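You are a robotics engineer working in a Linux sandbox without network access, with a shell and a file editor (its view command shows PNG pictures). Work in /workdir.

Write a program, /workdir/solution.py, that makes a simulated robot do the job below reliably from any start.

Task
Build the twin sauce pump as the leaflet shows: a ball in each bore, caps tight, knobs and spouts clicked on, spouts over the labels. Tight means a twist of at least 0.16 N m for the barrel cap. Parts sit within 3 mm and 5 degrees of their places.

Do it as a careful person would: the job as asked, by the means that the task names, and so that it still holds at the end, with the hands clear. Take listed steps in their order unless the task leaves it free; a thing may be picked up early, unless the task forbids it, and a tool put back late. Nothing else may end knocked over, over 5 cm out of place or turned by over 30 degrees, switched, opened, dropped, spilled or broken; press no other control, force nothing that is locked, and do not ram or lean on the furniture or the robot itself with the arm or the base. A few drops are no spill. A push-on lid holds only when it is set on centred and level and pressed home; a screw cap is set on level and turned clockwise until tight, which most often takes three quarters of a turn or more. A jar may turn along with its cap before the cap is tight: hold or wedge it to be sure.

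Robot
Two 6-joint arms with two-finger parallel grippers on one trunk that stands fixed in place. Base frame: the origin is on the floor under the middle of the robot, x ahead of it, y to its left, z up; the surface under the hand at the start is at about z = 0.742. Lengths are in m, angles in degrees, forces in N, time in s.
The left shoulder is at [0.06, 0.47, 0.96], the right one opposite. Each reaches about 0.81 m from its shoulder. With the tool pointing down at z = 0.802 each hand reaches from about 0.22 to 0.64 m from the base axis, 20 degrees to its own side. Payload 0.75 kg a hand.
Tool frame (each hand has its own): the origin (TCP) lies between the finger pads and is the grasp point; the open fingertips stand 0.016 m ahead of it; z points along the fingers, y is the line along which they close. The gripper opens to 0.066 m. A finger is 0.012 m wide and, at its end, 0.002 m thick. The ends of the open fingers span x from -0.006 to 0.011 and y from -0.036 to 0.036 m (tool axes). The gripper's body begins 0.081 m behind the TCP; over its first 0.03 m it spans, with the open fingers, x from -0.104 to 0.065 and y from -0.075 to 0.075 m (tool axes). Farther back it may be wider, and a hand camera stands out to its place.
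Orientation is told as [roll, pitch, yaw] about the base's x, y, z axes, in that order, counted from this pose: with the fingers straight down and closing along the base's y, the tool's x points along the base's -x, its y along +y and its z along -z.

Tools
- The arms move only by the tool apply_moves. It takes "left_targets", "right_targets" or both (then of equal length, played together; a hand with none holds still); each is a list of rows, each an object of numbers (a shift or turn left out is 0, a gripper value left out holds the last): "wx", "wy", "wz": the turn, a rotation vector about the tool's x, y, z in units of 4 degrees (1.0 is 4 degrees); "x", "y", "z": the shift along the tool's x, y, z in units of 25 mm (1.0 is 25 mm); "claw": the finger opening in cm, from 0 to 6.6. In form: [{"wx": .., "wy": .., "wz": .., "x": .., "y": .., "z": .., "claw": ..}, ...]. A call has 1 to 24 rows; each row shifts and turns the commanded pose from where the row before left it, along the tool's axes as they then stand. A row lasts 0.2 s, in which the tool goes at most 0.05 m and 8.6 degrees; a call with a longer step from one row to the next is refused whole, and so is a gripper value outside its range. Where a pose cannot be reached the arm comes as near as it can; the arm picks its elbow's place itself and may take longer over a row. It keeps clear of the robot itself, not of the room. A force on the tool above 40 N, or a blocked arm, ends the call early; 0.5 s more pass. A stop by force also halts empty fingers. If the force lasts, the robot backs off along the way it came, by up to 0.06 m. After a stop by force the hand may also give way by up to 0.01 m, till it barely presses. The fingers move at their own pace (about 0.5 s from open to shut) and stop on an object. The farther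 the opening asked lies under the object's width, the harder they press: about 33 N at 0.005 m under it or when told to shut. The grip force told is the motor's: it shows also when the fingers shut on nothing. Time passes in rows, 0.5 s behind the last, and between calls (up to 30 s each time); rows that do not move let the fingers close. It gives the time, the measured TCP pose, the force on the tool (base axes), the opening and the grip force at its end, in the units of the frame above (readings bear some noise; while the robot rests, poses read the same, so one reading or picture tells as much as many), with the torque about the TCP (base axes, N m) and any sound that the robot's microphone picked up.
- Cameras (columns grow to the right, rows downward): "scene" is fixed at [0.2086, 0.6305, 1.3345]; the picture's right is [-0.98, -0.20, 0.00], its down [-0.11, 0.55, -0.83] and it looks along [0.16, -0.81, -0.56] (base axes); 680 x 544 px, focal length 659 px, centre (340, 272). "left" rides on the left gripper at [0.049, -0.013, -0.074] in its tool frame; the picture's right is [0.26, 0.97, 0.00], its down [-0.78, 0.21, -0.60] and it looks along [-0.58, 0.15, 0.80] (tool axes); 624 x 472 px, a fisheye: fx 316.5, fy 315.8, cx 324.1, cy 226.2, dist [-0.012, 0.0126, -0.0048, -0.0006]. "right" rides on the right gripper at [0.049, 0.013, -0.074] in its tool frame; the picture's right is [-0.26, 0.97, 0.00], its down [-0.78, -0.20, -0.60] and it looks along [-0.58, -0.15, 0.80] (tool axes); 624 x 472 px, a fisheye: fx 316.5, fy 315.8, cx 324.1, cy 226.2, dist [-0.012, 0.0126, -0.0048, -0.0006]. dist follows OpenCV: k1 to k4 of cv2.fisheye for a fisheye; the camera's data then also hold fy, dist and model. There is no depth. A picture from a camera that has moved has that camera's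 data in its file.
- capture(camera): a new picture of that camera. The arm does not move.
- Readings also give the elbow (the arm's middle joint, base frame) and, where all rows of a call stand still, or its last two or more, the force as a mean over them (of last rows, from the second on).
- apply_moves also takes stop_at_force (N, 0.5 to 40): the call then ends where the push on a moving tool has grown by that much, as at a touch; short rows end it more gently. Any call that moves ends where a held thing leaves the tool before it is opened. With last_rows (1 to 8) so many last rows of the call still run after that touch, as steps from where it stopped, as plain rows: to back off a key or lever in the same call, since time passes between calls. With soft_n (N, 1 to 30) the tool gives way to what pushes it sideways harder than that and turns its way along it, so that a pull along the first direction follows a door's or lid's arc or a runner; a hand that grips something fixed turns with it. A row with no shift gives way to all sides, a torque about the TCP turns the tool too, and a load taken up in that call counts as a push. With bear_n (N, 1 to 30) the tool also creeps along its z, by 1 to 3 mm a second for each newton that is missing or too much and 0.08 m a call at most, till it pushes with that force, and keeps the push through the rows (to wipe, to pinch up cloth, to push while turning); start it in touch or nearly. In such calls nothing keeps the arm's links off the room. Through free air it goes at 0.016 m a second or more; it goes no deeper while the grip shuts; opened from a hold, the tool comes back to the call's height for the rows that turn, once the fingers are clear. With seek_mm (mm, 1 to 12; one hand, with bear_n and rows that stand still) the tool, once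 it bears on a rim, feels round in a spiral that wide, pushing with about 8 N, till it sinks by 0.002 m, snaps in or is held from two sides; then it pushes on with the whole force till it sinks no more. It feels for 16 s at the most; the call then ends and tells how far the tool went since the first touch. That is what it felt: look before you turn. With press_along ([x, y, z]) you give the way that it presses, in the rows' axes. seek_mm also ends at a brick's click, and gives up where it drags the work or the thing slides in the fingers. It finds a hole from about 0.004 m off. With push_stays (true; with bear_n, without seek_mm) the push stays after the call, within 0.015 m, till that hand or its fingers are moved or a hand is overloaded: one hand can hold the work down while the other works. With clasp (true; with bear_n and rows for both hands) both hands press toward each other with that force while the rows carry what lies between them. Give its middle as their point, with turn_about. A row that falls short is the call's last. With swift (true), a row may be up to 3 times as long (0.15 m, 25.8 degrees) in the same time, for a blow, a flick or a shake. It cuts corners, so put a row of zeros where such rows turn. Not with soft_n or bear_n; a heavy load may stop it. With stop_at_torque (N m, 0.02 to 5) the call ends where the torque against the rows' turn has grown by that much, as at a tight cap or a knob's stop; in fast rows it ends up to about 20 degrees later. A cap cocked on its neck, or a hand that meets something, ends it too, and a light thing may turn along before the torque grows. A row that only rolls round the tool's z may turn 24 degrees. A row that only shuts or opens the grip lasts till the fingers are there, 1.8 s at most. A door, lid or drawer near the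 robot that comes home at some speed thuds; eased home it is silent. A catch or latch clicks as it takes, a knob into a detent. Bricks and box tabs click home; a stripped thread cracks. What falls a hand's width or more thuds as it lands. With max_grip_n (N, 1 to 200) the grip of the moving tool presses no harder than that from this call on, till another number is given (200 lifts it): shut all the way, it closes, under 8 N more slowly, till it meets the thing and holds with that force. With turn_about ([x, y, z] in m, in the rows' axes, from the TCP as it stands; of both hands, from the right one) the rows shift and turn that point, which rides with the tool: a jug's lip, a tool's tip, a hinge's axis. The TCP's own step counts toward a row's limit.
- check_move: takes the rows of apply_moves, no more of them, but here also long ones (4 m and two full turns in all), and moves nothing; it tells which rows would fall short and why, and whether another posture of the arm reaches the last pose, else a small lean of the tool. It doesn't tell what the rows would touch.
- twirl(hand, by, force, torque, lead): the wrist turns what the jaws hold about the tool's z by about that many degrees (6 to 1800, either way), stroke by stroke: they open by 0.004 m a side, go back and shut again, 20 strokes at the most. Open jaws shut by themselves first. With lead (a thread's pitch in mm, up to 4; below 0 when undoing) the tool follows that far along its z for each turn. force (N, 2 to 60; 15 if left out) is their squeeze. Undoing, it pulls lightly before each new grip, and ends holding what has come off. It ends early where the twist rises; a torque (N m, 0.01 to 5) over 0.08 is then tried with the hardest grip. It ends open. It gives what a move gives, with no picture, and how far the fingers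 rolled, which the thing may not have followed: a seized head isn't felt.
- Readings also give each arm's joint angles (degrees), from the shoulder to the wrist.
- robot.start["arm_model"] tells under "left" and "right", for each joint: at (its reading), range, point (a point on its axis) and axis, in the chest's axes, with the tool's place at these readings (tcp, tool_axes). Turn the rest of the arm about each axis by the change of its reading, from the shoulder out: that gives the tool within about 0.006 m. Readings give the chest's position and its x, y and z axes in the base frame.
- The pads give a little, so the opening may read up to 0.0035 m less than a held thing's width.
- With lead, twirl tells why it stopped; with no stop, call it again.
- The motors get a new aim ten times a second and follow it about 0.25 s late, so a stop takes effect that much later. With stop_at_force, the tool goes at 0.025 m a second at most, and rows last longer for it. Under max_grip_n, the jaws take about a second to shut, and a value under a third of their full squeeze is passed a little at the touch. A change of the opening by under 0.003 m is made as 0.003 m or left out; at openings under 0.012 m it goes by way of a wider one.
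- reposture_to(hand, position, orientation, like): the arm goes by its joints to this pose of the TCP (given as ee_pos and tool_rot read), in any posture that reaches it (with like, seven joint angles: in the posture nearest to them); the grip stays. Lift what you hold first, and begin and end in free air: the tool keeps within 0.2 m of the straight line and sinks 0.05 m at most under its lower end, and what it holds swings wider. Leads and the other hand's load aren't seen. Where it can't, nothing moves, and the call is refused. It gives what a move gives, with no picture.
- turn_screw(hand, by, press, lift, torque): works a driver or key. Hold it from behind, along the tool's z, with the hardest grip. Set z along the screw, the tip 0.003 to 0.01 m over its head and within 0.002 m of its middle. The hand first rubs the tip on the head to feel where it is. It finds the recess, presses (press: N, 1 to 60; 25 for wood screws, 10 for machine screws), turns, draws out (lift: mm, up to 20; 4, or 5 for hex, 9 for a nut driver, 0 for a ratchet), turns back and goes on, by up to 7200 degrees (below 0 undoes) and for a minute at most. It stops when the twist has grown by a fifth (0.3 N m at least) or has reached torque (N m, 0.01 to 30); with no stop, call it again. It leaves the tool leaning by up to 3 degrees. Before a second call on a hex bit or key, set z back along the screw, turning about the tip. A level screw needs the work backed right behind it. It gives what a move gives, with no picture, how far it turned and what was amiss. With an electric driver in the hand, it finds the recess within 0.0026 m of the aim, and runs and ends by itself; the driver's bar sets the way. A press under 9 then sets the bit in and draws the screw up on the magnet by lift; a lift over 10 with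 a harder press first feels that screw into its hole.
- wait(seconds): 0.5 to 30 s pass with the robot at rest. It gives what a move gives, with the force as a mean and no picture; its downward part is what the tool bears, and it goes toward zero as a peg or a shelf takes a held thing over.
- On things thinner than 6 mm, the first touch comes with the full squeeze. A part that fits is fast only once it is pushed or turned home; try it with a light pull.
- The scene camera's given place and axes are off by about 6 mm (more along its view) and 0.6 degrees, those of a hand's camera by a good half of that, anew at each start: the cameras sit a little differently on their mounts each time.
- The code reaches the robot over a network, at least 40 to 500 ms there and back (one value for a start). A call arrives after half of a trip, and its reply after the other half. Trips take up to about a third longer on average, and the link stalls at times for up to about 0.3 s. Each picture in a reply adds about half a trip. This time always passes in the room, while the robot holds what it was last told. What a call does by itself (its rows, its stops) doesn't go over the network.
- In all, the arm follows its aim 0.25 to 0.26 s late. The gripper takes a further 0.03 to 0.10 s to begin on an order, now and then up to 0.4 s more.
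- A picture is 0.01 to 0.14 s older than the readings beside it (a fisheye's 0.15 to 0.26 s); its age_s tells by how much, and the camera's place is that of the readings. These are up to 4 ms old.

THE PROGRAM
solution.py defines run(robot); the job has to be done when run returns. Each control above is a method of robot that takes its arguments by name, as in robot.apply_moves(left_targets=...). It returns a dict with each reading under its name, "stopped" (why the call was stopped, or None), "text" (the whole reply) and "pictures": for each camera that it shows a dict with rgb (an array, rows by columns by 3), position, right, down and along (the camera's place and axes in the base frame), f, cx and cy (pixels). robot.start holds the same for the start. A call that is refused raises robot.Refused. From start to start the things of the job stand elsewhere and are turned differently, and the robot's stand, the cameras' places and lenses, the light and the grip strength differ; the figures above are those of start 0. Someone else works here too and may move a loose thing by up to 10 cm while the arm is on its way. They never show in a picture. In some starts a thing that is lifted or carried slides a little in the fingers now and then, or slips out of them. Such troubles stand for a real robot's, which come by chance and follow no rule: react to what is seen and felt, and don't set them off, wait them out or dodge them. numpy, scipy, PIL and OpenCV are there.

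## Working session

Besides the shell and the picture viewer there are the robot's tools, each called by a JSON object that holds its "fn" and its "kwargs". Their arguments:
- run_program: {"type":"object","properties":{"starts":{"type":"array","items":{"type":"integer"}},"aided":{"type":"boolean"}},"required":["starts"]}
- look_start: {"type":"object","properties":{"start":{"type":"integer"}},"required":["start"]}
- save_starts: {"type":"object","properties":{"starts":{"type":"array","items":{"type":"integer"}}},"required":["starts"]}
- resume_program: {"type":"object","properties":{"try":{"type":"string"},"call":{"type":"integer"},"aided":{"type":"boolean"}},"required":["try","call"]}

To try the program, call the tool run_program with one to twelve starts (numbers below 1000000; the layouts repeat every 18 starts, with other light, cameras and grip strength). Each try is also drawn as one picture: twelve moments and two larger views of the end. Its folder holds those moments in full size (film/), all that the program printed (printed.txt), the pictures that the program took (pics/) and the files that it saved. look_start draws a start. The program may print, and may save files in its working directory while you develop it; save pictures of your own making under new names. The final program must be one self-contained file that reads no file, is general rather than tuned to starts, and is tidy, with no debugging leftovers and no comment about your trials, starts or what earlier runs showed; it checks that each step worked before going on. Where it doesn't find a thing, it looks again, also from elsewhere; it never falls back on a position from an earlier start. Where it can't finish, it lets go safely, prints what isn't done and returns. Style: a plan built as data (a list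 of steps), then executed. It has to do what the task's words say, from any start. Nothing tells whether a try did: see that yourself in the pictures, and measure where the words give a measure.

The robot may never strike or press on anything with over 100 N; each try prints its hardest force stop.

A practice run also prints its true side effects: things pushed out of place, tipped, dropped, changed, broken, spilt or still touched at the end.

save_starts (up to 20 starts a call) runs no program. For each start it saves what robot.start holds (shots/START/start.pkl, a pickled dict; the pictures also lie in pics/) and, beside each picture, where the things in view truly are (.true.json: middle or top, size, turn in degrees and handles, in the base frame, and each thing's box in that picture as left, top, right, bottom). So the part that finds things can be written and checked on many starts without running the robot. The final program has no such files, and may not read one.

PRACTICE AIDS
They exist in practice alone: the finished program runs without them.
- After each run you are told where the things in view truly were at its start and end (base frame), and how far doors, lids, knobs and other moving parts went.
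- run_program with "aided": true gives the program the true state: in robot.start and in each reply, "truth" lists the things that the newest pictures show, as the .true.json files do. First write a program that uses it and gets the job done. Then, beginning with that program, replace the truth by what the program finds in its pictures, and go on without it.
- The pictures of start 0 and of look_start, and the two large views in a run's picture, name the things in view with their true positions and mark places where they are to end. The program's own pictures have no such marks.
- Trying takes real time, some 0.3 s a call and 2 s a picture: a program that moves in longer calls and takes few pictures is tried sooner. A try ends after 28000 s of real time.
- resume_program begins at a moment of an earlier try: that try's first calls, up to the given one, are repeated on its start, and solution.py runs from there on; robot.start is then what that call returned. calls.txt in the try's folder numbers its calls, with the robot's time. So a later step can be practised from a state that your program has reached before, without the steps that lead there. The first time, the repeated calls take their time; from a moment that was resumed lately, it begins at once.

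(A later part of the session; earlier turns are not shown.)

```bash
cd /workdir && cat src/g_grips.py src/h_station.py
```

```text
# ---------------------------------------------------------------------------------------------
# Choosing how to hold a part and where to put it down on the way
# ---------------------------------------------------------------------------------------------

HEADINGS = np.arange(0, 360, 15) * DEG
SUMS = np.add.outer(range(len(HEADINGS)), range(len(HEADINGS))) % len(HEADINGS)
LEANS = np.array([0, 10, -10, 18, -18, 26, -26, 33, -33, 40, -40, 46, 52]) * DEG
OVER = 36 * MM              # the pads look at a part from this far above its top
RELAY_COST = 4              # what it counts to put a part down and take it anew
TIPPING_TILT = 54 * DEG     # from here a loosely held part can be rolled onto its foot


@dataclass(eq=False)
class Part:
    kind: Kind
    pose: np.ndarray
    built: bool = False

    @property
    def place(self):
        return placed(self.pose, self.kind.grip * Z)

    @property
    def middle(self):
        return placed(self.pose, self.kind.shape.middle)

    @property
    def tilt(self):
        return angle(self.pose[:3, 2], Z)

    @property
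    def lying(self):
        return self.tilt > 25 * DEG

    @property
    def top(self):
        return placed(self.pose, self.kind.shape.skin)[:, 2].max()


@dataclass
class Move:
    """A way for an arm to take a part and to bring it to a pose."""
    cost: float
    arm: Arm = None
    taking: np.ndarray = None       # the tool's poses
    setting: np.ndarray = None


def cheapest(moves):
    return min(moves, key=lambda move: move.cost, default=Move(np.inf))


def gape(kind, beside=6 * MM):
    return min(kind.width + 2 * beside, WIDEST)


def strain(lean):
    return (lean / (24 * DEG)) ** 2


def effort(arm, room, kind, tool, rise):
    """How awkward it is to hold a part at a tool pose and to rise from there; inf if it is impossible."""
    joints = arm.joints_for(tool)
    slack = min(arm.slack(tool), arm.slack(raised(tool, rise)))
    if slack < 0 or fingers_at(tool, kind.width)[:, 2].min() < 0.8 * MM:
        return np.inf
    clearance = min(room.clearance(tool, gape(kind)), room.clearance(raised(tool, rise), gape(kind, 15 * MM)) - 4 * MM)
    if clearance < 1 * MM:
        return np.inf
    shortfalls = (12 - clearance / MM) / 6, (12 - slack / DEG) / 12, (52 - joints[2] / DEG) / 16
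    return np.square(np.maximum(shortfalls, 0)).sum() + np.abs(joints[[3, 5]]) @ [0.3, 0.1]


class Site:
    """A place to take a part from or to bring it to. Its frame lies where the pads hold the part."""

    def __init__(self, room, kind, frame, rise, part=None):
        self.room, self.kind, self.frame, self.rise, self.part = room, kind, frame, rise, part
        self.known = {}

    @classmethod
    def of(cls, room, part, rise=0):
        axis = part.pose[:3, 2]
        axes = turn(np.arctan2(-axis[1], -axis[0]) * Z) if part.lying else part.pose[:3, :3]
        return cls(room, part.kind, pose(part.place, axes), max(rise, part.top + OVER - part.place[2]), part)

    def tool(self, index, lean):
        return self.frame @ pointing(np.zeros(3), HEADINGS[index % len(HEADINGS)], lean) @ pose(-HOLD)

    def suits(self, index, lean):
        """Whether the jaws meet the part on its round sides, and nowhere else."""
        if self.part is None or (self.kind is not SPOUT and not self.part.lying):
            return True
        if self.part.lying and index % (len(HEADINGS) // 2):
            return False
        own = Room(self.kind.shape.posts(self.part.pose))
        return own.clearance(self.tool(index, lean), self.kind.width + 9 * MM) > 2.5 * MM

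    def efforts(self, arm, lean):
        """The effort of a grip with this lean, for each heading."""
        if (arm, lean) not in self.known:
            efforts = [effort(arm, self.room, self.kind, self.tool(k, lean), self.rise) for k in range(len(HEADINGS))]
            self.known[arm, lean] = np.array([np.inf if cost == np.inf or not self.suits(k, lean) else cost
                                              for k, cost in enumerate(efforts)])
        return self.known[arm, lean]

    def ease(self, arms):
        """The effort of the easiest grip."""
        least = np.inf
        for lean in LEANS:
            if strain(lean) < least:
                least = min(least, strain(lean) + min(self.efforts(arm, lean).min() for arm in arms))
        return least


def carries(arms, start, end, turns=range(len(HEADINGS)), bound=np.inf):
    """The easiest way from one site to another for each turn about the vertical, as far as it matters."""
    moves = [Move(np.inf)] * len(HEADINGS)
    for lean in LEANS:
        for arm in arms:
            limit = min(bound, RELAY_COST / 4 + min(moves[k].cost for k in turns)) - strain(lean)
            if limit <= 0 or start.efforts(arm, lean).min() >= limit:
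                continue
            costs = strain(lean) + start.efforts(arm, lean)[:, None] + end.efforts(arm, lean)[SUMS]
            for k in turns:
                first = costs[:, k].argmin()
                if costs[first, k] < moves[k].cost:
                    moves[k] = Move(costs[first, k], arm, start.tool(first, lean), end.tool(first + k, lean))
    return moves


def direct(arms, start, end):
    return cheapest(carries(arms, start, end, [0]) if start.kind is SPOUT else carries(arms, start, end))


def relay(arms, start, spots, onward):
    """The first leg of the easiest way by one of the spots; onward gives a spot's cost for each turn."""
    best = Move(np.inf)
    for spot in spots:
        moves = carries(arms, start, spot, bound=best.cost - RELAY_COST)
        if cheapest(moves).cost < np.inf:
            best = cheapest([best] + [replace(move, cost=move.cost + RELAY_COST + rest) for move, rest in zip(moves, onward(spot))])
    return best


def onward_to(arms, end):
    def costs(spot):
        moves = carries(arms, spot, end)
        return [moves[-k].cost if end.kind is SPOUT else cheapest(moves).cost for k in range(len(HEADINGS))]
    return costs


def righting(arms, start, spots):
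    """The easiest way to take a lying part and to put it down tipped up far enough."""
    tilt = start.part.tilt
    change, best = min(tilt, max(tilt - TIPPING_TILT, 60 * DEG)), Move(np.inf)
    for first, sign in ((0, 1), (len(HEADINGS) // 2, -1)):
        for lean in LEANS[np.abs(LEANS - sign * change / 2) < 16 * DEG]:
            other = lean - sign * change
            for arm in arms:
                taking = start.efforts(arm, lean)[first] + ((lean + other) / (20 * DEG)) ** 2
                for spot in spots:
                    if taking < best.cost:
                        costs = taking + spot.efforts(arm, other)
                        best = cheapest([best, Move(costs.min(), arm, start.tool(first, lean), spot.tool(costs.argmin(), other))])
    return best


def onward_to_righting(arms):
    return lambda spot: np.min([spot.efforts(arm, 40 * DEG) for arm in arms], axis=0) + 1


def longest_stroke(arms, site):
    """The arm, the lean and the headings (as indices, clockwise) with which a cap is best turned."""
    best = (np.inf, None, 0, [])
    for lean in LEANS:
        for arm in arms:
            if strain(lean) >= best[0]:
                continue
            efforts = site.efforts(arm, lean)
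            joints = [arm.joints_for(site.tool(k, lean)) for k in range(len(HEADINGS))]
            for first in np.flatnonzero(efforts < np.inf):
                stroke = [first]
                while len(stroke) < 22:
                    here, following = stroke[-1], (stroke[-1] - 1) % len(HEADINGS)
                    if efforts[following] == np.inf or np.abs(joints[following] - joints[here]).max() > 40 * DEG:
                        break
                    stroke.append(following)
                    cost = strain(lean) + efforts[stroke].max() + 16 / (len(stroke) - 1)
                    if cost < best[0]:
                        best = (cost, arm, lean, list(stroke))
    return best[1:]



# ---------------------------------------------------------------------------------------------
# The station as the robot knows it
# ---------------------------------------------------------------------------------------------

HOLDER_X, HOLDER_Y, STAND_TOP, HOLDER_TOP = 120 * MM, 245 * MM, 12 * MM, 33 * MM
HOLDERS = [(HOLDER_X, side * HOLDER_Y, 19 * MM, HOLDER_TOP) for side in (-1, 1)]
# The two stands, and the next station's things.
FIXED_BLOCKS = [(0.122, 0.195, 0.023, 0.073, STAND_TOP), (0.122, -0.195, 0.023, 0.073, STAND_TOP), (0, -0.6, 0.4, 0.26, 0.08)]
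ON_TABLE = (GRID[..., 0] > -0.215) & (np.abs(GRID[..., 1]) < 0.322)
SPOTS = np.array([(x, y, 0) for x in np.arange(-0.15, 0.07, 0.015) for y in np.arange(-0.255, 0.26, 0.015)])
TRUNK_FRONT, TRUNK_TOP = 0.123, -0.128      # the edge of the robot's own platform, from a shoulder
# Poses of the left hand (the right one mirrors them). Lookouts: x, y in the base frame, heading,
# lean. Pump views: heading from the line of the arm, lean, roll, distance. Survey: x, y on the mat.
LOOKOUTS = [(0.30, 0.13, -10, 10), (0.36, 0.10, -35, 18), (0.28, 0.04, 0, 25), (0.38, 0.22, -50, 15)]
PUMP_VIEWS = [(0, 20, 0, 0.28), (25, 25, 0, 0.26), (55, 30, 0, 0.26), (30, 20, -60, 0.24), (0, 15, -80, 0.24),
              (0, 45, 0, 0.30), (-35, 30, 0, 0.24), (-10, 20, 70, 0.24), (0, 5, 0, 0.22)]
SURVEY = [(-0.14, 0.08), (-0.14, 0.24), (0.02, 0.26), (0.17, 0.25), (0.17, 0.08)]


class Station:
    """The two arms, the parts and the free room between them."""

    def __init__(self, robot):
        self.arms = [Arm(robot, name) for name in ("left", "right")]
        self.pump = pose()
        self.parts = [Part(PLUNGER, pose((x, y, STAND_TOP))) for x, y, _, _ in HOLDERS]
        self.leaflet = (-0.3, 0.3)
        self.working = None

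    def room(self, *without, planned=()):
        """The room as it is but for some parts, and with some that are yet to be built in."""
        parts = [part for part in [*self.parts, *planned] if part not in without]
        posts = HOLDERS + PUMP.posts(self.pump) + [post for part in parts for post in part.kind.shape.posts(part.pose)]
        plate = (*self.pump[:2, 3], 0.056, 0.09, 0.006)
        shoulder = max((arm.base for arm in self.arms if arm.sightings), key=lambda base: base[0])
        trunk = (shoulder[0] - 0.2, 0, 0.2 + TRUNK_FRONT, 1, shoulder[2] + TRUNK_TOP)
        return Room(posts, FIXED_BLOCKS + [plate, trunk], self.leaflet)

    def spots(self, room, kind, height, count=12):
        """Free places on the mat where a part may be put down, spread as widely as they go."""
        gaps = room.gaps(SPOTS) - (62 * MM if kind is SPOUT else kind.width / 2 + 24 * MM)
        free = SPOTS[gaps >= min(0, np.sort(gaps)[-4])]
        chosen = [free[np.linalg.norm(free - [-0.1, 0, 0], axis=1).argmin()]]
        while len(chosen) < min(count, len(free)):
            chosen.append(free[np.linalg.norm(free[:, None] - chosen, axis=2).min(1).argmax()])
        return [Site(room, kind, pose(place + height * Z), kind.height + OVER - height) for place in chosen]

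    # Moving about

    def park(self, arm):
        rest = pointing(arm.base * [1, 1, 0] + [0.21, -arm.side * 0.05, 0.28], 0)
        if len(arm.sightings):
            arm.travel(self.room().route(arm, rest))
        else:
            arm.travel(arm.swing(arm.joints, arm.joints_for(rest)))

    def go(self, arm, goal, held=None):
        """Moves a hand through free air, with the other one out of its way."""
        if self.working not in (None, arm):
            self.park(self.working)
        self.working = arm
        load = placed(arm.load, held.kind.shape.skin) if held else None
        arm.travel(self.room(held).route(arm, goal, load), rest=3)

    def vantage(self, arm, target, distance, heading, lean=0.0, roll=0.0):
        """A free pose that looks at the target, leaning as little more as needed; or None."""
        room = self.room()
        for more in np.arange(0, 45, 5) * DEG:
            goal = arm.facing(target, distance, heading, lean + more, roll)
            if arm.slack(goal) > 2 * DEG and room.clearance(goal, arm.opening) > 0.02 and placed(goal, PAD)[2] > 0.04:
                return goal
        return None

    def peer(self, target, distance, lean=0.0):
        """A picture of the target by the arm that gets there best, or None."""
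        for arm in sorted(self.arms, key=lambda arm: np.linalg.norm(arm.base - target) - 0.1 * (arm is self.working)):
            for heading in (arm.heading(target), 0):
                goal = self.vantage(arm, target, distance, heading, lean)
                if goal is not None:
                    self.go(arm, goal)
                    return arm.look()
        return None

    # Calibrating

    def sight_pump(self, arm, view, guess, spread):
        view.locate(arm.tool_at(view.joints), arm.mount())
        fit = fit_shape(PUMP, guess, [view], spread, (10, 8, 6, 4, 3, 2, 2))
        if fit.match < 0.72 or fit.count < 280:
            return False
        arm.sightings.append((view.joints, view.camera, fit))
        arm.calibrate()
        return True

    def find_pump(self, arm):
        """Finds the hand's fingers and then the pump, from lookouts high above the table."""
        views = []
        for x, y, heading, lean in LOOKOUTS:
            goal = pointing([x, arm.side * y, 0.27], arm.side * heading * DEG, lean * DEG)
            arm.travel(arm.swing(arm.joints, arm.joints_for(goal)), rest=3)
            views.append(arm.look())
            if len(views) < 2:
                continue
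            arm.fingers = fit_fingers([arm.first_picture] + [view.picture for view in views], arm.nominal_mount)
            arm.errors[12:18] = between(arm.fingers.pose, pose())
            found = []
            for view in views:
                view.locate(view.tool, arm.mount())
                found.append((*find_labels(view, np.array([0.4, 0, 0.005]), 0.22, np.arange(-14, 15, 2) * DEG), view))
            for merit, guess, view in sorted(found, key=lambda entry: -entry[0]):
                if arm.fingers.match > 0.6 and merit > 0.2 and self.sight_pump(arm, view, guess, spread_of(20, 6)):
                    return
        raise Trouble(f"the {arm.name} camera does not find the pump")

    def calibrate(self, arm):
        """Looks at the pump from many sides, and then over the arm's half of the mat."""
        self.find_pump(arm)
        self.working, views = arm, []
        middle = 30 * MM * Z
        wishes = [(middle, distance, arm.heading(middle) + arm.side * heading * DEG, lean * DEG, arm.side * roll * DEG)
                  for heading, lean, roll, distance in PUMP_VIEWS]
        wishes += [(np.array([x, arm.side * y, 0]), 0.33, -arm.side * 10 * DEG) for x, y in SURVEY]
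        for wish in wishes:
            goal = self.vantage(arm, *wish)
            if goal is None:
                continue
            self.go(arm, goal)
            views.append(arm.look())
            guess = pose()
            if len(arm.sightings) < 4:
                merit, found = find_labels(views[-1], np.array([-0.047, 0, 0.005]), 0.05, np.arange(-8, 9, 2) * DEG)
                guess = found if merit > 0.3 else guess
            self.sight_pump(arm, views[-1], guess, spread_of(12, 4))
        if len(arm.sightings) < 5:
            raise Trouble(f"the {arm.name} camera does not see the pump well enough")
        for view in views:
            view.locate(arm.tool_at(view.joints), arm.mount())
        self.park(arm)
        self.working = None
        return views

    # Keeping track of things

    def search(self, kinds, views):
        """The likeliest parts of these kinds on the free table (a kind for each part), with their likeness."""
        room = self.room()
        free = ON_TABLE & (room.gaps(GRID.reshape(-1, 3)).reshape(ON_TABLE.shape) > 4 * MM)
        candidates = []
        for kind in dict.fromkeys(kinds):
            count, reach, spacing = (4, 21 * MM, 3 * MM) if kind is SPOUT else (7, 0.4 * kind.width + 3 * MM, 1.5 * MM)
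            for place in likely_places(kind, views, free, len(kinds) + 4):
                seen_in = best_views(views, place + kind.shape.middle[2] * Z, 0.7 * kind.shape.span, count)
                merit, frame = locate(kind, [pose(place) @ rest for rest in kind.rests], seen_in, reach, spacing)
                candidates.append((merit, Part(kind, frame)))
        wanted, found = list(kinds), []
        for merit, part in sorted(candidates, key=lambda candidate: -candidate[0]):
            apart = all(np.hypot(*(part.middle - other.middle)[:2]) > (part.kind.width + other.kind.width) / 2 for _, other in found)
            if part.kind in wanted and apart and room.gaps(part.middle[None] * [1, 1, 0]) > min(0.4 * part.kind.width, 8 * MM):
                wanted.remove(part.kind)
                found.append((merit, part))
        return found

    def survey(self, kinds):
        """Calibrates the arms, and finds the leaflet and the loose parts."""
        self.park(self.arms[1])
        views = [view for arm in self.arms for view in self.calibrate(arm)]
        self.leaflet = find_leaflet(views)
        for looks in (("red", "yellow"), ("dark", "light"), ("shiny",)):
            self.parts += [part for _, part in self.search([kind for kind in kinds if kind.look in looks], views)]

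    def seek(self, kind, near):
        """Looks for a part that is not where it was thought to be: near that place, then all over the table."""
        views, found = [], []
        close = [near * [1, 1, 0] + shift for shift in 0.07 * np.array([X, Y, -X, -Y])]
        halves = [[np.array([x, side * y, 0]) for x, y in SURVEY] for side in sorted((1, -1), key=lambda side: -side * near[1])]
        for targets, distance in ((close, 0.24), (halves[0], 0.3), (halves[1], 0.3)):
            for arm in self.arms:
                arm.jaws(WIDEST)
            views += [view for view in (self.peer(target, distance) for target in targets) if view]
            found = self.search([kind], views) if views else []
            if found and found[0][0] > 0.55:
                break
        if not found or found[0][0] < 0.33:
            raise Trouble(f"a {kind.name} is not to be found")
        self.parts.append(found[0][1])
        return found[0][1]

    def others(self, part):
        return [(other.kind.shape, other.pose) for other in self.parts if other is not part]

    def sight(self, part, view):
        """Measures a loose part in a close picture; tells whether it is there."""
        kind, guesses = part.kind, [part.pose]
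        if kind is BALL:
            merit, frame = locate(kind, guesses, [view], 14 * MM, 0.5 * MM)
            part.pose = frame
            return merit > 0.5
        if kind is SPOUT:
            guesses += [pose(part.middle * [1, 1, 0]) @ rest for rest in kind.rests]
        if kind is not PLUNGER:
            reach, spacing = (24 * MM, 2 * MM) if kind is SPOUT else (14 * MM, 1 * MM)
            located = sorted((locate(kind, [guess], [view], reach, spacing) for guess in guesses), key=lambda entry: -entry[0])
            guesses = [frame for merit, frame in located[:4] if merit > 0.25]
        spread = spread_of((2, 2, 1), (5, 5, 8 if kind is SPOUT else 0.01))
        fits = [fit_shape(kind.shape, guess, [view], spread_about(guess, pose(placed(guess, kind.shape.middle)), spread),
                          (8, 6, 4, 3, 2, 2), self.others(part)) for guess in guesses]
        fit = max(fits, key=lambda fit: fit.match, default=None)
        if fit is None or fit.match < (0.3 if kind is PLUNGER else 0.5):
            return False
        part.pose = fit.pose
        if part.tilt < 4 * DEG:
            upright = levelled(part.pose, kind.shape.middle)
            spread = spread_of((2, 2, 0.5), (0.1, 0.1, 3 if kind is SPOUT else 0.01))
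            part.pose = fit_shape(kind.shape, upright, [view], spread, (3, 2, 2), self.others(part)).pose
        return True

    def track_pump(self, view):
        """Follows the pump, which stands loose on the mat."""
        others, spread = self.others(None), spread_of((3, 3, 0.3), (0.1, 0.1, 2))
        fit = fit_shape(PUMP, self.pump, [view], spread, (6, 4, 3, 2, 2), others)
        if fit.count < 150:
            return
        if fit.match < 0.5:
            _, guess = find_labels(view, self.pump[:3, 3], 0.18, np.arange(-30, 31, 2) * DEG)
            fit = fit_shape(PUMP, self.pump if guess is None else guess, [view], spread_of(8, 3), (10, 8, 6, 4, 3, 2, 2), others)
            if fit.match < 0.5:
                return
        moved = levelled(fit.pose)
        moved[2, 3] = 0
        for part in self.parts:
            if part.built:
                part.pose = moved @ inverse(self.pump) @ part.pose
        self.pump = moved
```

```bash
cd /workdir && cat src/i_builder.py src/j_plan.py
```

```text
# ---------------------------------------------------------------------------------------------
# Building
# ---------------------------------------------------------------------------------------------

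HOVER = 26 * MM             # a part waits this far above the place where it first touches
CARRY = 55 * MM             # a part is lifted this high before it is carried off
RETRY_OFFSETS = np.array([(0, 0, 0), (0, 0, 0), (1.5, 0, 0), (-0.8, 1.3, 0), (-0.8, -1.3, 0)]) * MM
PINCH_FORCES, TOP_FORCES = (8, 12, 16, 20), (12, 17, 22, 26, 30)
SCREW_FORCE = 11
TIGHT_TWIST = 2 * DEG       # the wrist gives way this far at about 0.3 N m


@dataclass(frozen=True)
class Seat:
    """A part's place on the pump, with the heights of its foot there."""
    kind: Kind
    x: float
    y: float
    entries: tuple      # where it has to find a hole or a rod
    rest: float         # where it comes to rest when it is set on
    home: float         # where it is in the end

    def pose(self, height):
        return pose(np.array([self.x, self.y, height]) * MM)


class Builder:
    """Takes the parts, builds them in and checks them."""

    def __init__(self, robot):
        self.station = Station(robot)
        self.arms = self.station.arms
        self.held = None
        self.seated = {}            # the part on each seat
        self.fastened = set()

    # Handling a part

    def grasp(self, arm, part, tool):
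        """Comes down round a part from above and shuts the jaws on it."""
        kind = part.kind
        arm.jaws(gape(kind))
        arm.approach(raised(tool, part.top + 8 * MM - part.place[2]), HOLD, 1.5 * MM)
        if not arm.lower(tool, HOLD, 9 * MM, 10 * MM):
            raise Trouble(f"the fingers do not get down beside the {kind.name}")
        arm.trim(HOLD, 1.2 * MM)
        self.shut(arm, part)

    def shut(self, arm, part):
        arm.jaws(0, part.kind.squeeze)
        if not self.holds(arm, part):
            raise Trouble(f"the jaws miss the {part.kind.name}")
        load = inverse(arm.tool) @ part.pose
        arm.load = pose(-placed(load, part.kind.grip * Z)[1] * Y) @ load

    def holds(self, arm, part):
        return -4 * MM < arm.opening - part.kind.width < 2 * MM

    def take(self, arm, part, grip):
        """Looks at a part and takes it; False if it lies so differently that the grip has to be chosen anew."""
        expected = part.pose
        arm.jaws(gape(part.kind, 15 * MM))
        self.station.go(arm, raised(expected @ grip, part.top + OVER - part.place[2]))
        if not self.station.sight(part, arm.look()):
            self.station.parts.remove(part)
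            self.station.seek(part.kind, placed(expected, part.kind.shape.middle))
            return False
        change = between(expected @ grip, part.pose @ grip)
        if np.linalg.norm(change[:3]) > 6 * MM or np.linalg.norm(change[3:]) > 7 * DEG:
            return False
        self.grasp(arm, part, part.pose @ grip)
        self.held = part
        arm.rise(arm.load[:3, 3], CARRY + part.pose[2, 3])
        return True

    def hover(self, arm, part, goal):
        """Carries the held part to a pose, and measures there how it sits in the fingers and where the pump is."""
        kind = part.kind
        self.station.go(arm, goal @ inverse(arm.load), part)
        view = arm.look()
        if not self.holds(arm, part):
            raise Trouble(f"the {kind.name} has slipped")
        if kind is not BALL:
            frame = arm.tool @ arm.load
            fits = [fit_shape(kind.shape, frame, [view], spread_about(frame, arm.tool @ pose(HOLD), spread), reaches)
                    for spread, reaches in ((spread_of((1.2, 0.3, 0.5), (0.5, 1, 1)), (5, 4, 3, 2, 2)),
                                            (spread_of((3, 0.4, 3), (1, 8, 3)), (16, 12, 8, 6, 4, 3, 2, 2)))]
            fit = fits[1] if fits[1].match > fits[0].match + 0.12 else fits[0]
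            if fit.match < 0.35:
                raise Trouble(f"the {kind.name} sits askew in the fingers")
            arm.load = inverse(arm.tool) @ fit.pose
        lay, part.pose = part.pose, arm.tool @ arm.load
        self.station.track_pump(view)
        part.pose = lay

    def release(self, arm, part, top):
        """Opens the jaws and lifts them clear of what reaches up to the top."""
        arm.jaws(gape(part.kind, 5 * MM))
        self.held = arm.load = None
        arm.rise(HOLD, top + OVER - 8 * MM)

    def put_down(self, arm, part, goal):
        """Puts the held part on the table. One that is still tilted is rolled onto its foot."""
        kind, tilt = part.kind, angle(goal[:3, 2], Z)
        goal = kind.grounded(levelled(goal, kind.grip * Z) if tilt < 15 * DEG else goal)
        self.hover(arm, part, raised(goal, 35 * MM))
        tool, foot = goal @ inverse(arm.load), arm.load[:3, 3]
        arm.approach(raised(tool, 8 * MM), foot, 2 * MM)
        arm.lower(raised(tool, -1 * MM), foot, patience=5 * MM)
        part.pose = arm.tool @ arm.load
        if 15 * DEG < tilt < TIPPING_TILT + 12 * DEG:
            self.roll_up(arm, part)
        part.pose = kind.grounded(part.pose)
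        self.release(arm, part, part.top)

    def roll_up(self, arm, part):
        """Loosens the grip till the part hinges in it, and leads it over its rim onto its foot."""
        up = part.pose[:3, 2]
        hinge = unit(np.cross(up, Z))
        rim = part.pose[:3, 3] + part.kind.width / 2 * np.cross(up, hinge)
        arm.jaws(0, 4)
        start = arm.tool_at(arm.wish)
        reach = placed(arm.tool, HOLD) - rim
        turns = np.linspace(0, part.tilt - 8 * DEG, 10)[1:]
        arm.follow([arm.joints_for(pose(turn(hinge * by) @ reach - reach - MM * Z) @ start) for by in turns], rest=1)
        part.pose = pose(rim) @ spun(hinge * part.tilt) @ pose(-rim) @ part.pose

    def recover(self):
        """After trouble, puts back what the hand still carries and lifts the hand clear."""
        arm, part = self.station.working, self.held
        if arm is None:
            return
        if arm.push.any():
            arm.bear(HOLD, 0)
        if part and arm.opening > 5 * MM:
            arm.rise(arm.load[:3, 3], arm.height(arm.load[:3, 3]) + 0.07)
            tool = part.pose @ inverse(arm.load)
            self.station.go(arm, raised(tool, 40 * MM), part)
            arm.lower(tool, HOLD)
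        self.held = arm.load = None
        arm.jaws(min(arm.opening + 12 * MM, WIDEST))
        arm.rise(HOLD, arm.height(HOLD) + 0.07)

    # Getting a part to the pump

    def loose(self, seat):
        """The loose parts that fit a seat, those on its own side first."""
        parts = [part for part in self.station.parts if part.kind is seat.kind and not part.built]
        return sorted(parts, key=lambda part: -part.place[1] * seat.y)

    def site(self, room, seat):
        part = Part(seat.kind, self.station.pump @ seat.pose(seat.rest))
        return Site.of(room, part, (seat.entries[0] - seat.rest) * MM + HOVER)

    def next_move(self, part, seat):
        """The move that brings a part to its seat or nearer to that, and whether it is the last one."""
        room, kind = self.station.room(part), part.kind
        start = Site.of(room, part)
        if part.lying:
            spots = self.station.spots(room, kind, np.hypot(kind.grip, kind.width / 2))
            move, onward = righting(self.arms, start, spots), onward_to_righting(self.arms)
        else:
            spots, end = self.station.spots(room, kind, kind.grip), self.site(room, seat)
            move, onward = direct(self.arms, start, end), onward_to(self.arms, end)
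        best = cheapest([move, relay(self.arms, start, spots, onward)]) if move.cost > RELAY_COST + 1.5 else move
        return best, best is move and not part.lying

    def carry_out(self, part, move):
        """Takes the part as the move says; gives the pose that it is to go to, or None."""
        grip = inverse(part.pose) @ move.taking
        return move.setting @ inverse(grip) if self.take(move.arm, part, grip) else None

    def fetch(self, seat):
        """Takes a part so that it can go to the seat, by way of the table where that is needed."""
        part = None
        for _ in range(10):
            if not self.loose(seat):
                self.station.seek(seat.kind, self.station.pump[:3, 3])
            for part in sorted(self.loose(seat), key=lambda other: other is not part):
                move, last = self.next_move(part, seat)
                if move.cost < np.inf:
                    break
            else:
                raise Trouble(f"no hand gets at the {seat.kind.name}")
            goal = self.carry_out(part, move)
            if goal is not None and last:
                return move.arm, part, inverse(self.station.pump) @ goal
            if goal is not None:
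                self.put_down(move.arm, part, goal)
        raise Trouble(f"the {seat.kind.name} does not come to hand")

    def insert(self, seat):
        """Fetches a part and lowers it onto its seat; the hand still holds it there."""
        arm, part, on_pump = self.fetch(seat)

        def at(height):
            return raised(self.station.pump @ on_pump, (height - seat.rest) * MM)

        for offset in RETRY_OFFSETS:
            self.hover(arm, part, raised(at(seat.entries[0]), HOVER))
            foot = arm.load[:3, 3]
            first, *later, last = (pose(offset) @ at(height) @ inverse(arm.load)
                                   for height in (*np.add(seat.entries, 3), seat.rest))
            arm.snapped = False
            arm.approach(first, foot)
            for tool in later:
                if arm.lower(tool, foot):
                    arm.trim(foot, 0.7 * MM)
            arm.lower(last, foot)
            if arm.height(foot) < (seat.rest + 3) * MM:
                part.pose, part.built = at(seat.rest), True
                self.seated[seat], self.held = part, None
                return arm, part
            arm.rise(foot, seat.entries[0] * MM + HOVER)
        raise Trouble(f"the {seat.kind.name} does not go on")

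    def column(self, seat):
        """The height of all that stands on a seat's place."""
        return max(seat.entries[0] * MM, self.seated[seat].top)

    # Fastening

    def press(self, arm, seat, point, forces):
        """Presses harder and harder till the part snaps in."""
        for force in forces:
            if not arm.snapped:
                arm.bear(point, force)
        arm.bear(point, 0)
        if arm.snapped:
            self.fastened.add(seat)
            self.seated[seat].pose[2, 3] = seat.home * MM

    def press_on_top(self, seat):
        """Presses a part home with the fingertips, one on each side of its middle."""
        part = self.seated[seat]
        top, opening = (21 * MM, 20 * MM) if part.kind is SPOUT else (part.kind.height, 12 * MM)
        site = Site(self.station.room(part), part.kind, part.pose @ pose((top + 3.5 * MM) * Z), 40 * MM)
        headings = (0, len(HEADINGS) // 2) if part.kind is SPOUT else range(len(HEADINGS))
        move = cheapest(Move(strain(lean) + site.efforts(arm, lean)[k], arm, site.tool(k, lean))
                        for lean in LEANS[:7] for arm in self.arms for k in headings)
        if move.cost == np.inf:
            raise Trouble(f"no hand gets on top of the {part.kind.name}")
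        arm = move.arm
        self.station.go(arm, raised(move.taking, 40 * MM))
        arm.jaws(opening)
        arm.snapped = False
        arm.approach(raised(move.taking, 20 * MM), PAD)
        arm.lower(raised(move.taking, -3 * MM), PAD, 4 * MM, 5 * MM)
        self.press(arm, seat, PAD, TOP_FORCES)
        arm.rise(HOLD, self.column(seat) + OVER)

    def stroke(self, arm, tools):
        """Turns the held cap through these poses under a push; gives the number of steps till it resists, or None."""
        arm.bear(HOLD, SCREW_FORCE)
        idle, level = arm.twist(), arm.tool_at(arm.wish)[2, 3]
        for count, tool in enumerate(tools[1:], 1):
            level = min(level, arm.tool[2, 3])
            arm.follow(arm.line(raised(tool, level - tool[2, 3]), 8 * MM), rest=1)
            if arm.twist() - idle > TIGHT_TWIST:
                return count
        return None

    def tighten(self, seat):
        """Screws a cap down stroke by stroke, till it resists at once in a fresh grip."""
        station, part = self.station, self.seated[seat]
        arm, lean, indices = longest_stroke(self.arms, Site.of(station.room(part), part, self.column(seat) + 15 * MM - part.place[2]))
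        if arm is None:
            raise Trouble(f"no hand can turn the {part.kind.name}")

        def tools():
            site = Site.of(None, Part(part.kind, pose(part.pose[:3, 3]) @ spun(heading * Z)))
            return [site.tool(k, lean) @ pose(HOLD[0] * X) for k in indices]

        heading = np.arctan2(part.pose[1, 0], part.pose[0, 0])
        arm.jaws(gape(part.kind, 8 * MM))
        station.go(arm, raised(tools()[0], self.column(seat) + 15 * MM - part.place[2]))
        turned = 0
        while turned < 1200 * DEG:
            station.track_pump(arm.look())
            self.grasp(arm, part, tools()[0])
            count = self.stroke(arm, tools())
            steps = count or len(indices) - 1
            turned += steps * HEADINGS[1]
            part.pose[2, 3] = max(seat.home * MM, seat.rest * MM - turned / (2 * np.pi) * 3 * MM)
            arm.bear(HOLD, 0)
            arm.jaws(gape(part.kind, 8 * MM))
            arm.load = None
            if count is not None and count <= 2:
                arm.rise(HOLD, self.column(seat) + 20 * MM)
                self.fastened.add(seat)
                part.pose[2, 3] = seat.home * MM
                return
            back = 4 if count else len(indices)
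            arm.follow([arm.joints_for(raised(tool, 18 * MM)) for tool in tools()[steps::-1]], rest=3)
        raise Trouble(f"the {part.kind.name} does not get tight")

    # Checking

    def check(self, seat, height):
        """Makes sure by a picture that the part sits on its seat, at this height."""
        station, part = self.station, self.seated[seat]
        if part.kind is BALL:
            part.pose = station.pump @ seat.pose(height)
            view = station.peer(part.middle, 0.2, 14 * DEG)
            return
        view = station.working.look()
        station.track_pump(view)
        guess = station.pump @ seat.pose(height)
        fit = fit_shape(part.kind.shape, guess, [view], spread_of((1, 1, 2), (1, 1, 3)), (8, 6, 4, 3, 2, 2), station.others(part))
        self.report(seat, guess, fit)

    def report(self, *_):
        pass

    # The steps

    def get_ready(self, seats):
        self.station.survey([seat.kind for seat in seats if seat.kind is not PLUNGER])

    def make_room(self, seats):
        """Brings forward the parts that the pump will hem in once it has grown."""
        station = self.station
        planned = [Part(seat.kind, station.pump @ seat.pose(seat.home)) for seat in seats]
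        for part in [part for part in station.parts if not part.built and part.kind is not PLUNGER]:
            last = max(k for k, seat in enumerate(seats) if seat.kind is part.kind)
            for _ in range(3):
                if part not in station.parts:
                    break
                start = Site.of(station.room(part), part)
                later = station.room(part, *[other for other in station.parts if other.kind is PLUNGER], planned=planned[:last])
                if Site.of(later, part).ease(self.arms) <= start.ease(self.arms) + RELAY_COST:
                    break
                spots = station.spots(station.room(part, planned=planned[:last]), part.kind, part.kind.grip)
                move = relay(self.arms, start, spots, onward_to(self.arms, self.site(later, seats[last])))
                goal = self.carry_out(part, move) if move.cost < np.inf else None
                if goal is not None:
                    self.put_down(move.arm, part, goal)

    def set_on(self, seat):
        if seat not in self.seated:
            arm, part = self.insert(seat)
            self.release(arm, part, self.column(seat))
        self.check(seat, seat.home)

    def click_on(self, seat):
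        if seat not in self.seated:
            arm, part = self.insert(seat)
            self.press(arm, seat, arm.load[:3, 3], PINCH_FORCES)
            self.release(arm, part, self.column(seat))
        if seat not in self.fastened:
            self.check(seat, seat.rest)
            self.press_on_top(seat)
        self.check(seat, seat.home)
        if seat not in self.fastened:
            raise Trouble(f"the {seat.kind.name} does not click")

    def screw_on(self, seat):
        if seat not in self.seated:
            arm, part = self.insert(seat)
            self.release(arm, part, self.column(seat))
            self.check(seat, seat.rest)
        if seat not in self.fastened:
            self.tighten(seat)
        self.check(seat, seat.home)

    def finish(self, _):
        if self.station.working:
            self.station.park(self.station.working)


# ---------------------------------------------------------------------------------------------
# The plan, in the leaflet's order
# ---------------------------------------------------------------------------------------------

SIDES = {"red": SIDE_Y, "yellow": -SIDE_Y}      # ketchup and mustard
ROD_TOP = 152.0
BALL_SEATS = [Seat(BALL, x, y, (rim + 2,), rim + 2, home) for y in SIDES.values()
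              for x, rim, home in ((BARREL_X, BARREL_TOP, 12), (OUTLET_X, OUTLET_TOP, 22))]
SPOUT_SEATS = [Seat(SPOUT, OUTLET_X, y, (OUTLET_TOP,), 40, 38) for y in SIDES.values()]
PLUNGER_SEATS = [Seat(PLUNGER, BARREL_X, y, (BARREL_TOP,), 30, 30) for y in SIDES.values()]
CAP_SEATS = [Seat(CAPS[colour], BARREL_X, y, (ROD_TOP, BARREL_TOP + 2), 80, 74) for colour, y in SIDES.items()]
SPRING_SEATS = [Seat(SPRING, BARREL_X, y, (ROD_TOP,), 91, 91) for y in SIDES.values()]
COLLAR_SEATS = [Seat(COLLARS[colour], BARREL_X, y, (ROD_TOP,), 127, 127) for colour, y in SIDES.items()]
KNOB_SEATS = [Seat(KNOB, BARREL_X, y, (ROD_TOP,), 144, 143) for y in SIDES.values()]
TALL_SEATS = PLUNGER_SEATS + CAP_SEATS + SPRING_SEATS + COLLAR_SEATS + KNOB_SEATS
SEATS = BALL_SEATS + SPOUT_SEATS + TALL_SEATS


def steps_for(verb, action, seats):
    return [(f"{verb} the {seat.kind.name} at x = {seat.x:.0f}, y = {seat.y:.0f} mm", action, seat) for seat in seats]


PLAN = [
    ("find the pump and the parts", Builder.get_ready, SEATS),
    *steps_for("put in", Builder.set_on, BALL_SEATS),
    *steps_for("click on", Builder.click_on, SPOUT_SEATS),
    ("bring forward the parts behind the pump", Builder.make_room, TALL_SEATS),
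    *steps_for("put in", Builder.set_on, PLUNGER_SEATS),
    *steps_for("screw on", Builder.screw_on, CAP_SEATS),
    *steps_for("put on", Builder.set_on, SPRING_SEATS + COLLAR_SEATS),
    *steps_for("click on", Builder.click_on, KNOB_SEATS),
    ("take the hands away", Builder.finish, SEATS),
]
ATTEMPTS = 4


def carry_through(robot, builder, step):
    """Does a step, anew after trouble; tells whether it worked."""
    text, action, subject = step
    for _ in range(ATTEMPTS):
        try:
            action(builder, subject)
            return True
        except (Trouble, robot.Refused) as trouble:
            print(f"Trouble with '{text}': {trouble}")
        try:
            builder.recover()
        except (Trouble, robot.Refused) as trouble:
            print(f"Trouble in backing off: {trouble}")
    return False


def run(robot):
    builder = Builder(robot)
    for number, step in enumerate(PLAN):
        if not carry_through(robot, builder, step):
            carry_through(robot, builder, PLAN[-1])
            print("Not done:", "; ".join(text for text, _, _ in PLAN[number:-1]))
            return
    print("The pump is built.")
```

```bash
cd /workdir && cat src/d_vision.py src/d_z_search.py
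```

```text
# ---------------------------------------------------------------------------------------------
# Pictures and the fitting of shapes to them
# ---------------------------------------------------------------------------------------------

class View:
    """A picture of a hand's fisheye camera, with the camera's pose in the station frame."""

    def __init__(self, picture, tool, mount, opening, joints=None):
        self.picture, self.joints = picture, joints
        self.rgb = np.ascontiguousarray(picture["rgb"])
        self.focal = np.array([picture["f"], picture["fy"]])
        self.centre = np.array([picture["cx"], picture["cy"]])
        self.lens = np.r_[np.asarray(picture["dist"])[::-1], 1]
        self.opening = opening
        self.locate(tool, mount)

    def locate(self, tool, mount):
        self.tool, self.camera = tool, tool @ mount
        self.eye = self.camera[:3, 3]
        clear = np.zeros(self.rgb.shape[:2], np.uint8)
        cv2.circle(clear, tuple(int(c) for c in self.centre), int(0.98 * self.focal[0]), 1, -1)
        for side in (-1, 1):
            for corners in (FINGER_TIP + FINGER_SHANK, FINGER_SHANK + FINGER_ROOT):
                corners = finger(corners, self.opening, side)
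                self.paint(clear, placed(tool, corners), 0)
        self.clear = cv2.erode(clear, np.ones((7, 7)), borderValue=0) > 0

    @cached_property
    def smooth(self):
        return blurred(self.rgb.astype(np.float32) / 255, 0.8)

    @cached_property
    def grain(self):
        """The edges as vectors at twice their angle, spread over about 1.5 mm."""
        across, down = (cv2.Sobel(np.sqrt(self.smooth + 0.02), -1, *order) / 8 for order in ((1, 0), (0, 1)))
        field = np.dstack([(across ** 2 - down ** 2).sum(2), (2 * across * down).sum(2)])
        field /= (across ** 2 + down ** 2).sum(2, keepdims=True) + 0.012 ** 2
        spread = np.clip(1.3 * MM * self.focal[0] / self.eye[2], 1, 3)
        return blurred(field, spread) * np.float32(np.hypot(1, spread / 2))

    @cached_property
    def looks(self):
        """For each look of a part, how much each pixel has it."""
        red, yellow = colours(self.rgb)
        grey = self.smooth.mean(2)
        small = cv2.resize(self.rgb, None, fx=0.25, fy=0.25, interpolation=cv2.INTER_AREA).mean(2).astype(np.uint8)
        reach = int(np.clip(0.012 * self.focal[0] / self.eye[2], 8, 30))
        ground = cv2.resize(cv2.medianBlur(small, 2 * reach + 1), grey.shape[::-1]).astype(np.float32) / 255 + 0.02
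        plain = ~(red | yellow)
        glare = self.smooth[..., :2].min(2) > 0.92
        pale = np.clip(0.35 + 4 * (self.smooth[..., 1] - self.smooth[..., 2]), 0, 1)
        detail = np.abs(grey - cv2.medianBlur(grey, 5)) + 0.5 * np.abs(grey - blurred(grey, 1.5))
        looks = {"red": red, "yellow": np.maximum(yellow, glare * pale),
                 "light": plain * np.clip((grey / ground - 1.1) / 0.4, 0, 1),
                 "dark": plain * np.clip((0.95 - grey / ground) / 0.25, 0, 1),
                 "shiny": np.clip((blurred(detail, 1.2) / np.sqrt(ground) - 0.008) / 0.03, 0, 1)}
        return {name: blurred(look.astype(np.float32), 0.8) for name, look in looks.items()}

    def paint(self, mask, corners, value):
        """Fills the picture of the convex body with these corners."""
        shares = np.linspace(0, 1, 9)[:, None, None, None]
        pixels = self.project(shares * corners[:, None] + (1 - shares) * corners[None]).reshape(-1, 2)
        cv2.fillConvexPoly(mask, cv2.convexHull(np.round(pixels).astype(np.int32)), value)

    def project(self, points):
        local = (np.asarray(points) - self.eye) @ self.camera[:3, :3]
        radius = np.hypot(local[..., 0], local[..., 1]) + 1e-12
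        off_axis = np.minimum(np.arctan2(radius, local[..., 2]), 1.5)
        bent = off_axis * np.polyval(self.lens, off_axis ** 2)
        return local[..., :2] * (bent / radius)[..., None] * self.focal + self.centre

    def rays(self, pixels):
        flat = (np.asarray(pixels, float) - self.centre) / self.focal
        bent = np.linalg.norm(flat, axis=-1, keepdims=True)
        off_axis = bent
        for _ in range(4):
            off_axis = bent / np.polyval(self.lens, off_axis ** 2)
        return np.concatenate([unit(flat) * np.sin(off_axis), np.cos(off_axis)], -1) @ self.camera[:3, :3].T

    def shows(self, pixels):
        """Which pixels lie in the picture and beside the fingers."""
        height, width = self.clear.shape
        index = np.clip(np.round(pixels).astype(int), 0, [width - 1, height - 1])
        return self.clear[index[..., 1], index[..., 0]]

    def edges(self, pixels, normals, reach):
        """How far along each normal the nearest strong edge lies (pixels), and its strength."""
        steps = np.arange(-reach - 1, reach + 1.01, 0.5)
        line = pixels[:, None] + steps[:, None] * normals[:, None]
        sideways = (normals[:, ::-1] * [-1, 1])[:, None]
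        profile = sum(sample(self.smooth, line + shift * sideways) for shift in (-1.5, 0, 1.5)) / 3
        slope = np.linalg.norm(profile[:, 2:] - profile[:, :-2], axis=2)
        slope /= np.sqrt(profile[:, 1:-1].mean(2) + 0.05)
        inner = slope[:, 1:-1]
        peaks = (inner >= slope[:, :-2]) & (inner > slope[:, 2:])
        merit = np.sqrt(inner) * peaks * np.exp(-(steps[2:-2] / reach) ** 2)
        best, rows = merit.argmax(1), np.arange(len(pixels))
        before, top, after = (slope[rows, best + k] for k in range(3))
        offset = steps[best + 2] + 0.25 * (before - after) / np.minimum(before - 2 * top + after, -1e-9)
        return np.clip(offset, -reach, reach), top * peaks[rows, best]


def blurred(image, spread):
    return cv2.GaussianBlur(image, (0, 0), spread)


def sample(image, pixels):
    pixels = pixels.astype(np.float32)
    return cv2.remap(image, pixels[..., 0], pixels[..., 1], cv2.INTER_LINEAR, borderMode=cv2.BORDER_REPLICATE)


@dataclass
class Fit:
    pose: np.ndarray
    firmness: np.ndarray    # the inverse covariance of a step from the pose
    match: float            # the share of the visible outline that lies on an edge
    count: int              # how many points of the outline are visible


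def visible_outline(shape, frame, view, others):
    points, tangents = shape.outline(placed(inverse(frame), view.eye))
    world = placed(frame, points)
    seen = view.shows(view.project(world))
    for other, place in others:
        back = inverse(place)
        seen &= ~other.hides(placed(back, world), placed(back, view.eye), 0.7 * MM)
    return points[seen], tangents[seen]


def edge_errors(view, frame, points, tangents, reach):
    """The edges' offsets in pixels, their weights, and the offsets' change with a step of the pose."""
    world = placed(frame, points)
    pixels = view.project(world)
    slopes = np.stack([view.project(world + 1e-5 * axis) - pixels for axis in frame[:3, :3].T], -1) / 1e-5
    normals = unit(np.einsum("nij,nj->ni", slopes, tangents))[:, ::-1] * [-1, 1]
    offsets, strength = view.edges(pixels, normals, reach)
    pull = np.einsum("ni,nij->nj", normals, slopes)
    return offsets, np.clip((strength - 0.015) / 0.07, 0, 1), np.hstack([pull, np.cross(points, pull)])


def fit_outline(outline, guess, views, spread, reaches):
    """Moves the guess till the outline lies on edges. The spread says how far it is likely off."""
    steps = np.diag(spread) if np.ndim(spread) == 1 else spread
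    frame, prior = guess, np.linalg.inv(steps @ steps.T)
    firmness, match, count = prior, 0.0, 0
    for reach in reaches:
        visible = [(view, *outline(frame, view)) for view in views]
        found = [edge_errors(view, frame, points, tangents, reach) for view, points, tangents in visible if len(points)]
        if not found:
            return Fit(frame, prior, 0.0, 0)
        offsets, trust, slopes = (np.concatenate(column) for column in zip(*found))
        drift, step, scale = between(guess, frame), np.zeros(6), max(reach / 5, 0.45)
        for widen in (3, 2, 1, 1, 1):
            weights = trust / (1 + ((offsets - slopes @ step) / (scale * widen)) ** 2) / (2 * scale) ** 2
            firmness = prior + slopes.T @ (weights[:, None] * slopes)
            step = np.linalg.solve(firmness, slopes.T @ (weights * offsets) - prior @ drift)
        frame = frame @ nudge(step)
        match, count = np.mean((np.abs(offsets - slopes @ step) < 0.8) & (trust > 0.1)), len(offsets)
    return Fit(frame, firmness, match, count)


def fit_shape(shape, guess, views, spread, reaches=(6, 4, 3, 2), others=()):
    return fit_outline(lambda frame, view: visible_outline(shape, frame, view, others), guess, views, spread, reaches)


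def spread_of(shift_mm, turn_degrees):
    return np.r_[np.broadcast_to(shift_mm, 3) * MM, np.broadcast_to(turn_degrees, 3) * DEG]


def spread_about(frame, pivot, spread):
    """A spread that is given along and about the axes of a pivot, as steps of the frame."""
    pivot = inverse(frame) @ pivot
    axes = pivot[:3, :3]
    return np.block([[axes, np.cross(pivot[:3, 3], axes.T).T], [0 * axes, axes]]) * spread


def fit_fingers(pictures, mount):
    """Finds the open fingers, which stay in place in pictures taken from different poses."""
    blend = np.mean([picture["rgb"] for picture in pictures], axis=0).astype(np.uint8)
    view = View({**pictures[0], "rgb": blend}, pose(), mount, WIDEST)
    edges = [along(*finger(edge, WIDEST, side), 2 * MM) for edge in FINGER_EDGES for side in (-1, 1)]
    points, tangents = (np.vstack(column) for column in zip(*edges))
    grey = blurred(np.sqrt(view.smooth.mean(2)), 1.5)
    slope = np.dstack([cv2.Sobel(grey, -1, 1, 0), cv2.Sobel(grey, -1, 0, 1)])
    normals = unit(view.project(points + MM * tangents) - view.project(points))[:, ::-1] * [-1, 1]
    steps = np.arange(-11, 11.1, 1) * MM
    shifts = np.stack(np.meshgrid(steps, steps, steps), -1).reshape(-1, 3)
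    merits = np.sqrt(np.abs((sample(slope, view.project(points + shifts[:, None])) * normals).sum(2))).mean(1)
    fits = [fit_outline(lambda frame, view: (points, tangents), pose(shift), [view], spread_of(5, 0.4), (6, 4, 3, 2, 2))
            for shift in shifts[np.argsort(-merits)[:12]]]
    return max(fits, key=lambda fit: fit.match)


def colours(rgb):
    """Masks of the red and of the yellow pixels."""
    hue, saturation, value = np.moveaxis(cv2.cvtColor(rgb, cv2.COLOR_RGB2HSV), -1, 0)
    red = ((hue < 9) | (hue > 168)) & (saturation > 85) & (value > 60)
    yellow = (hue > 15) & (hue < 36) & (saturation > 85) & (value > 80)
    return red, yellow


def find_labels(view, centre, span, headings):
    """Searches round the centre for the pump's two labels; gives a merit and the pump's pose."""
    masks = [cv2.morphologyEx(mask.astype(np.uint8), cv2.MORPH_CLOSE, np.ones((5, 5))).astype(np.float32)
             for mask in colours(view.rgb)]
    cell = 2 * MM
    x, y = np.meshgrid(np.arange(-7, 8) * cell, np.arange(-48, 49) * cell, indexing="ij")
    inside = (np.abs(x) < 7.4 * MM) & (np.abs(y) > LABEL[2] * MM) & (np.abs(y) < LABEL[3] * MM)
    patterns = [(np.where(inside, 1, -0.7) * (side * y > 0) / inside.sum() * 2).astype(np.float32) for side in (1, -1)]
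    xs, ys = np.arange(-span, span, cell), np.arange(-span - 0.1, span + 0.1, cell)
    grid = np.stack(np.meshgrid(xs, ys, [0], indexing="ij"), -1)[:, :, 0]
    best = (0, None)
    for heading in headings:
        for height in (-12 * MM, 0, 12 * MM):
            plane = pose(centre + height * Z, turn(heading * Z))
            pixels = view.project(placed(plane, grid))
            red, yellow = (np.maximum(cv2.matchTemplate(sample(mask, pixels) * view.shows(pixels), pattern, cv2.TM_CCORR), 0)
                           for mask, pattern in zip(masks, patterns))
            merit = np.sqrt(red * yellow)
            i, j = np.unravel_index(merit.argmax(), merit.shape)
            if merit[i, j] > best[0]:
                middle = np.array([(LABEL[0] + LABEL[1]) / 2, 0, LABEL[4]]) * MM
                best = (merit[i, j], plane @ pose(grid[i + 7, j + 48] - middle))
    return best


# ---------------------------------------------------------------------------------------------
# Searching the table
# ---------------------------------------------------------------------------------------------

CELL = 2 * MM
GRID = np.stack(np.meshgrid(np.arange(-0.24, 0.33, CELL), np.arange(-0.35, 0.35, CELL), [0], indexing="ij"), -1)[:, :, 0]


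def worth(view, points):
    """How well a view shows these points: the closer and steeper, the better."""
    distance = np.linalg.norm(view.eye - points, axis=-1)
    return view.shows(view.project(points)) * (view.eye[2] - points[..., 2]) ** 2 / distance ** 3


def best_views(views, place, span, count):
    """The views that show all of a thing best."""
    points = place + span * np.array([X, -X, Y, -Y, 0 * Z])
    merits = [worth(view, points).min() * ~PUMP.hides(points, view.eye, 0).any() for view in views]
    return [views[k] for k in np.argsort(merits)[::-1][:count] if merits[k] > 0] or views[-1:]


def plan_view(views, look, height):
    """A map of the table that tells how much the views agree on a look at this height."""
    points = GRID + height * Z
    weights = [worth(view, points) for view in views]
    total = sum(weight * sample(view.looks[look], view.project(points)) for view, weight in zip(views, weights))
    return (total / (sum(weights) + 1e-9)).astype(np.float32)


def likely_places(kind, views, free, count):
    """The places within the free cells where something of the kind's look and size stands out."""
    evidence = plan_view(views, kind.look, min(0.7 * kind.height, 17 * MM))
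    evidence -= np.maximum(np.median(evidence, 0, keepdims=True), np.median(evidence, 1, keepdims=True))
    evidence = np.maximum(evidence, 0) * free
    radius = int(kind.width / 2 / CELL) + 1
    distance = np.hypot(*np.mgrid[-radius - 4:radius + 5, -radius - 4:radius + 5])
    inner, outer = distance < radius, (distance > radius + 1) & (distance < radius + 4.5)
    merit = blurred(cv2.filter2D(evidence, -1, inner / inner.sum() - outer / outer.sum()), 1) * free
    peaks = (merit == cv2.dilate(merit, np.uint8(distance < radius + 3))) & (merit > 0.02)
    return GRID[peaks][np.argsort(-merit[peaks])[:count]]


def likeness(kind, frame, shifts, view):
    """How much the picture looks like the part at the pose, for each of the shifts; nan where it is hidden."""
    eye = placed(inverse(frame), view.eye)
    middle = placed(frame, kind.shape.middle)
    offsets = (view.project(middle + shifts) - view.project(middle))[:, None]
    on, beside = (view.project(placed(frame, points)) + offsets for points in kind.shape.patches(eye))
    seen = view.shows(on)
    inside = (sample(view.looks[kind.look], on) * seen).sum(1) / (seen.sum(1) + 1e-9)
    open_beside = view.shows(beside)
    outside = (sample(view.looks[kind.look], beside) * open_beside).sum(1) / (open_beside.sum(1) + 1e-9)
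    if kind.look == "shiny":
        merit = inside - outside
    else:
        points, tangents = kind.shape.outline(eye)
        pixels = view.project(placed(frame, points))
        u, v = unit(view.project(placed(frame, points + 1e-4 * tangents)) - pixels).T
        edges = (sample(view.grain, pixels + offsets) * np.c_[v ** 2 - u ** 2, -2 * u * v]).sum(2).mean(1)
        merit = np.sqrt(np.maximum(edges, 0) * np.maximum(inside - 0.6 * outside, 0))
    return np.where(seen.mean(1) > 0.7, merit, np.nan)


def locate(kind, guesses, views, reach, spacing):
    """The pose that looks most like the part, within a level reach of one of the guesses, and its likeness."""
    ticks = np.arange(-round(reach / spacing), round(reach / spacing) + 1) * spacing
    shifts = np.stack(np.meshgrid(ticks, ticks, [0]), -1).reshape(-1, 3)
    best = (0.0, guesses[0])
    for guess in guesses:
        merits = np.array([likeness(kind, guess, shifts, view) for view in views])
        merit = np.nansum(merits, 0) / np.maximum(np.isfinite(merits).sum(0), 0.7 * len(views))
        if merit.max() > best[0]:
            best = (merit.max(), pose(shifts[merit.argmax()]) @ guess)
    return best


def find_leaflet(views):
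    """The least and the greatest y of the leaflet, by the step in brightness along its foot."""
    ys = np.arange(-0.33, 0.33, CELL)
    rows = [np.stack([np.full_like(ys, x), ys, np.full_like(ys, z)], 1)
            for x, z in ((LEAFLET_FOOT + 7 * MM, 6 * MM), (LEAFLET_FOOT + 10 * MM, 11 * MM))]
    points = np.stack(rows)
    weights = [worth(view, points) for view in views]
    total = sum(weight * sample(view.smooth, view.project(points)).mean(2) for view, weight in zip(views, weights))
    grey = (total / (sum(weights) + 1e-9)).mean(0)
    rise = np.convolve(grey, [1] * 6 + [-1] * 6, "same")
    span = round(LEAFLET_WIDTH / CELL)
    first = 6 + np.argmax((rise[:-span] - rise[span:])[6:-6])
    return ys[first] - CELL / 2, ys[first + span] - CELL / 2
```

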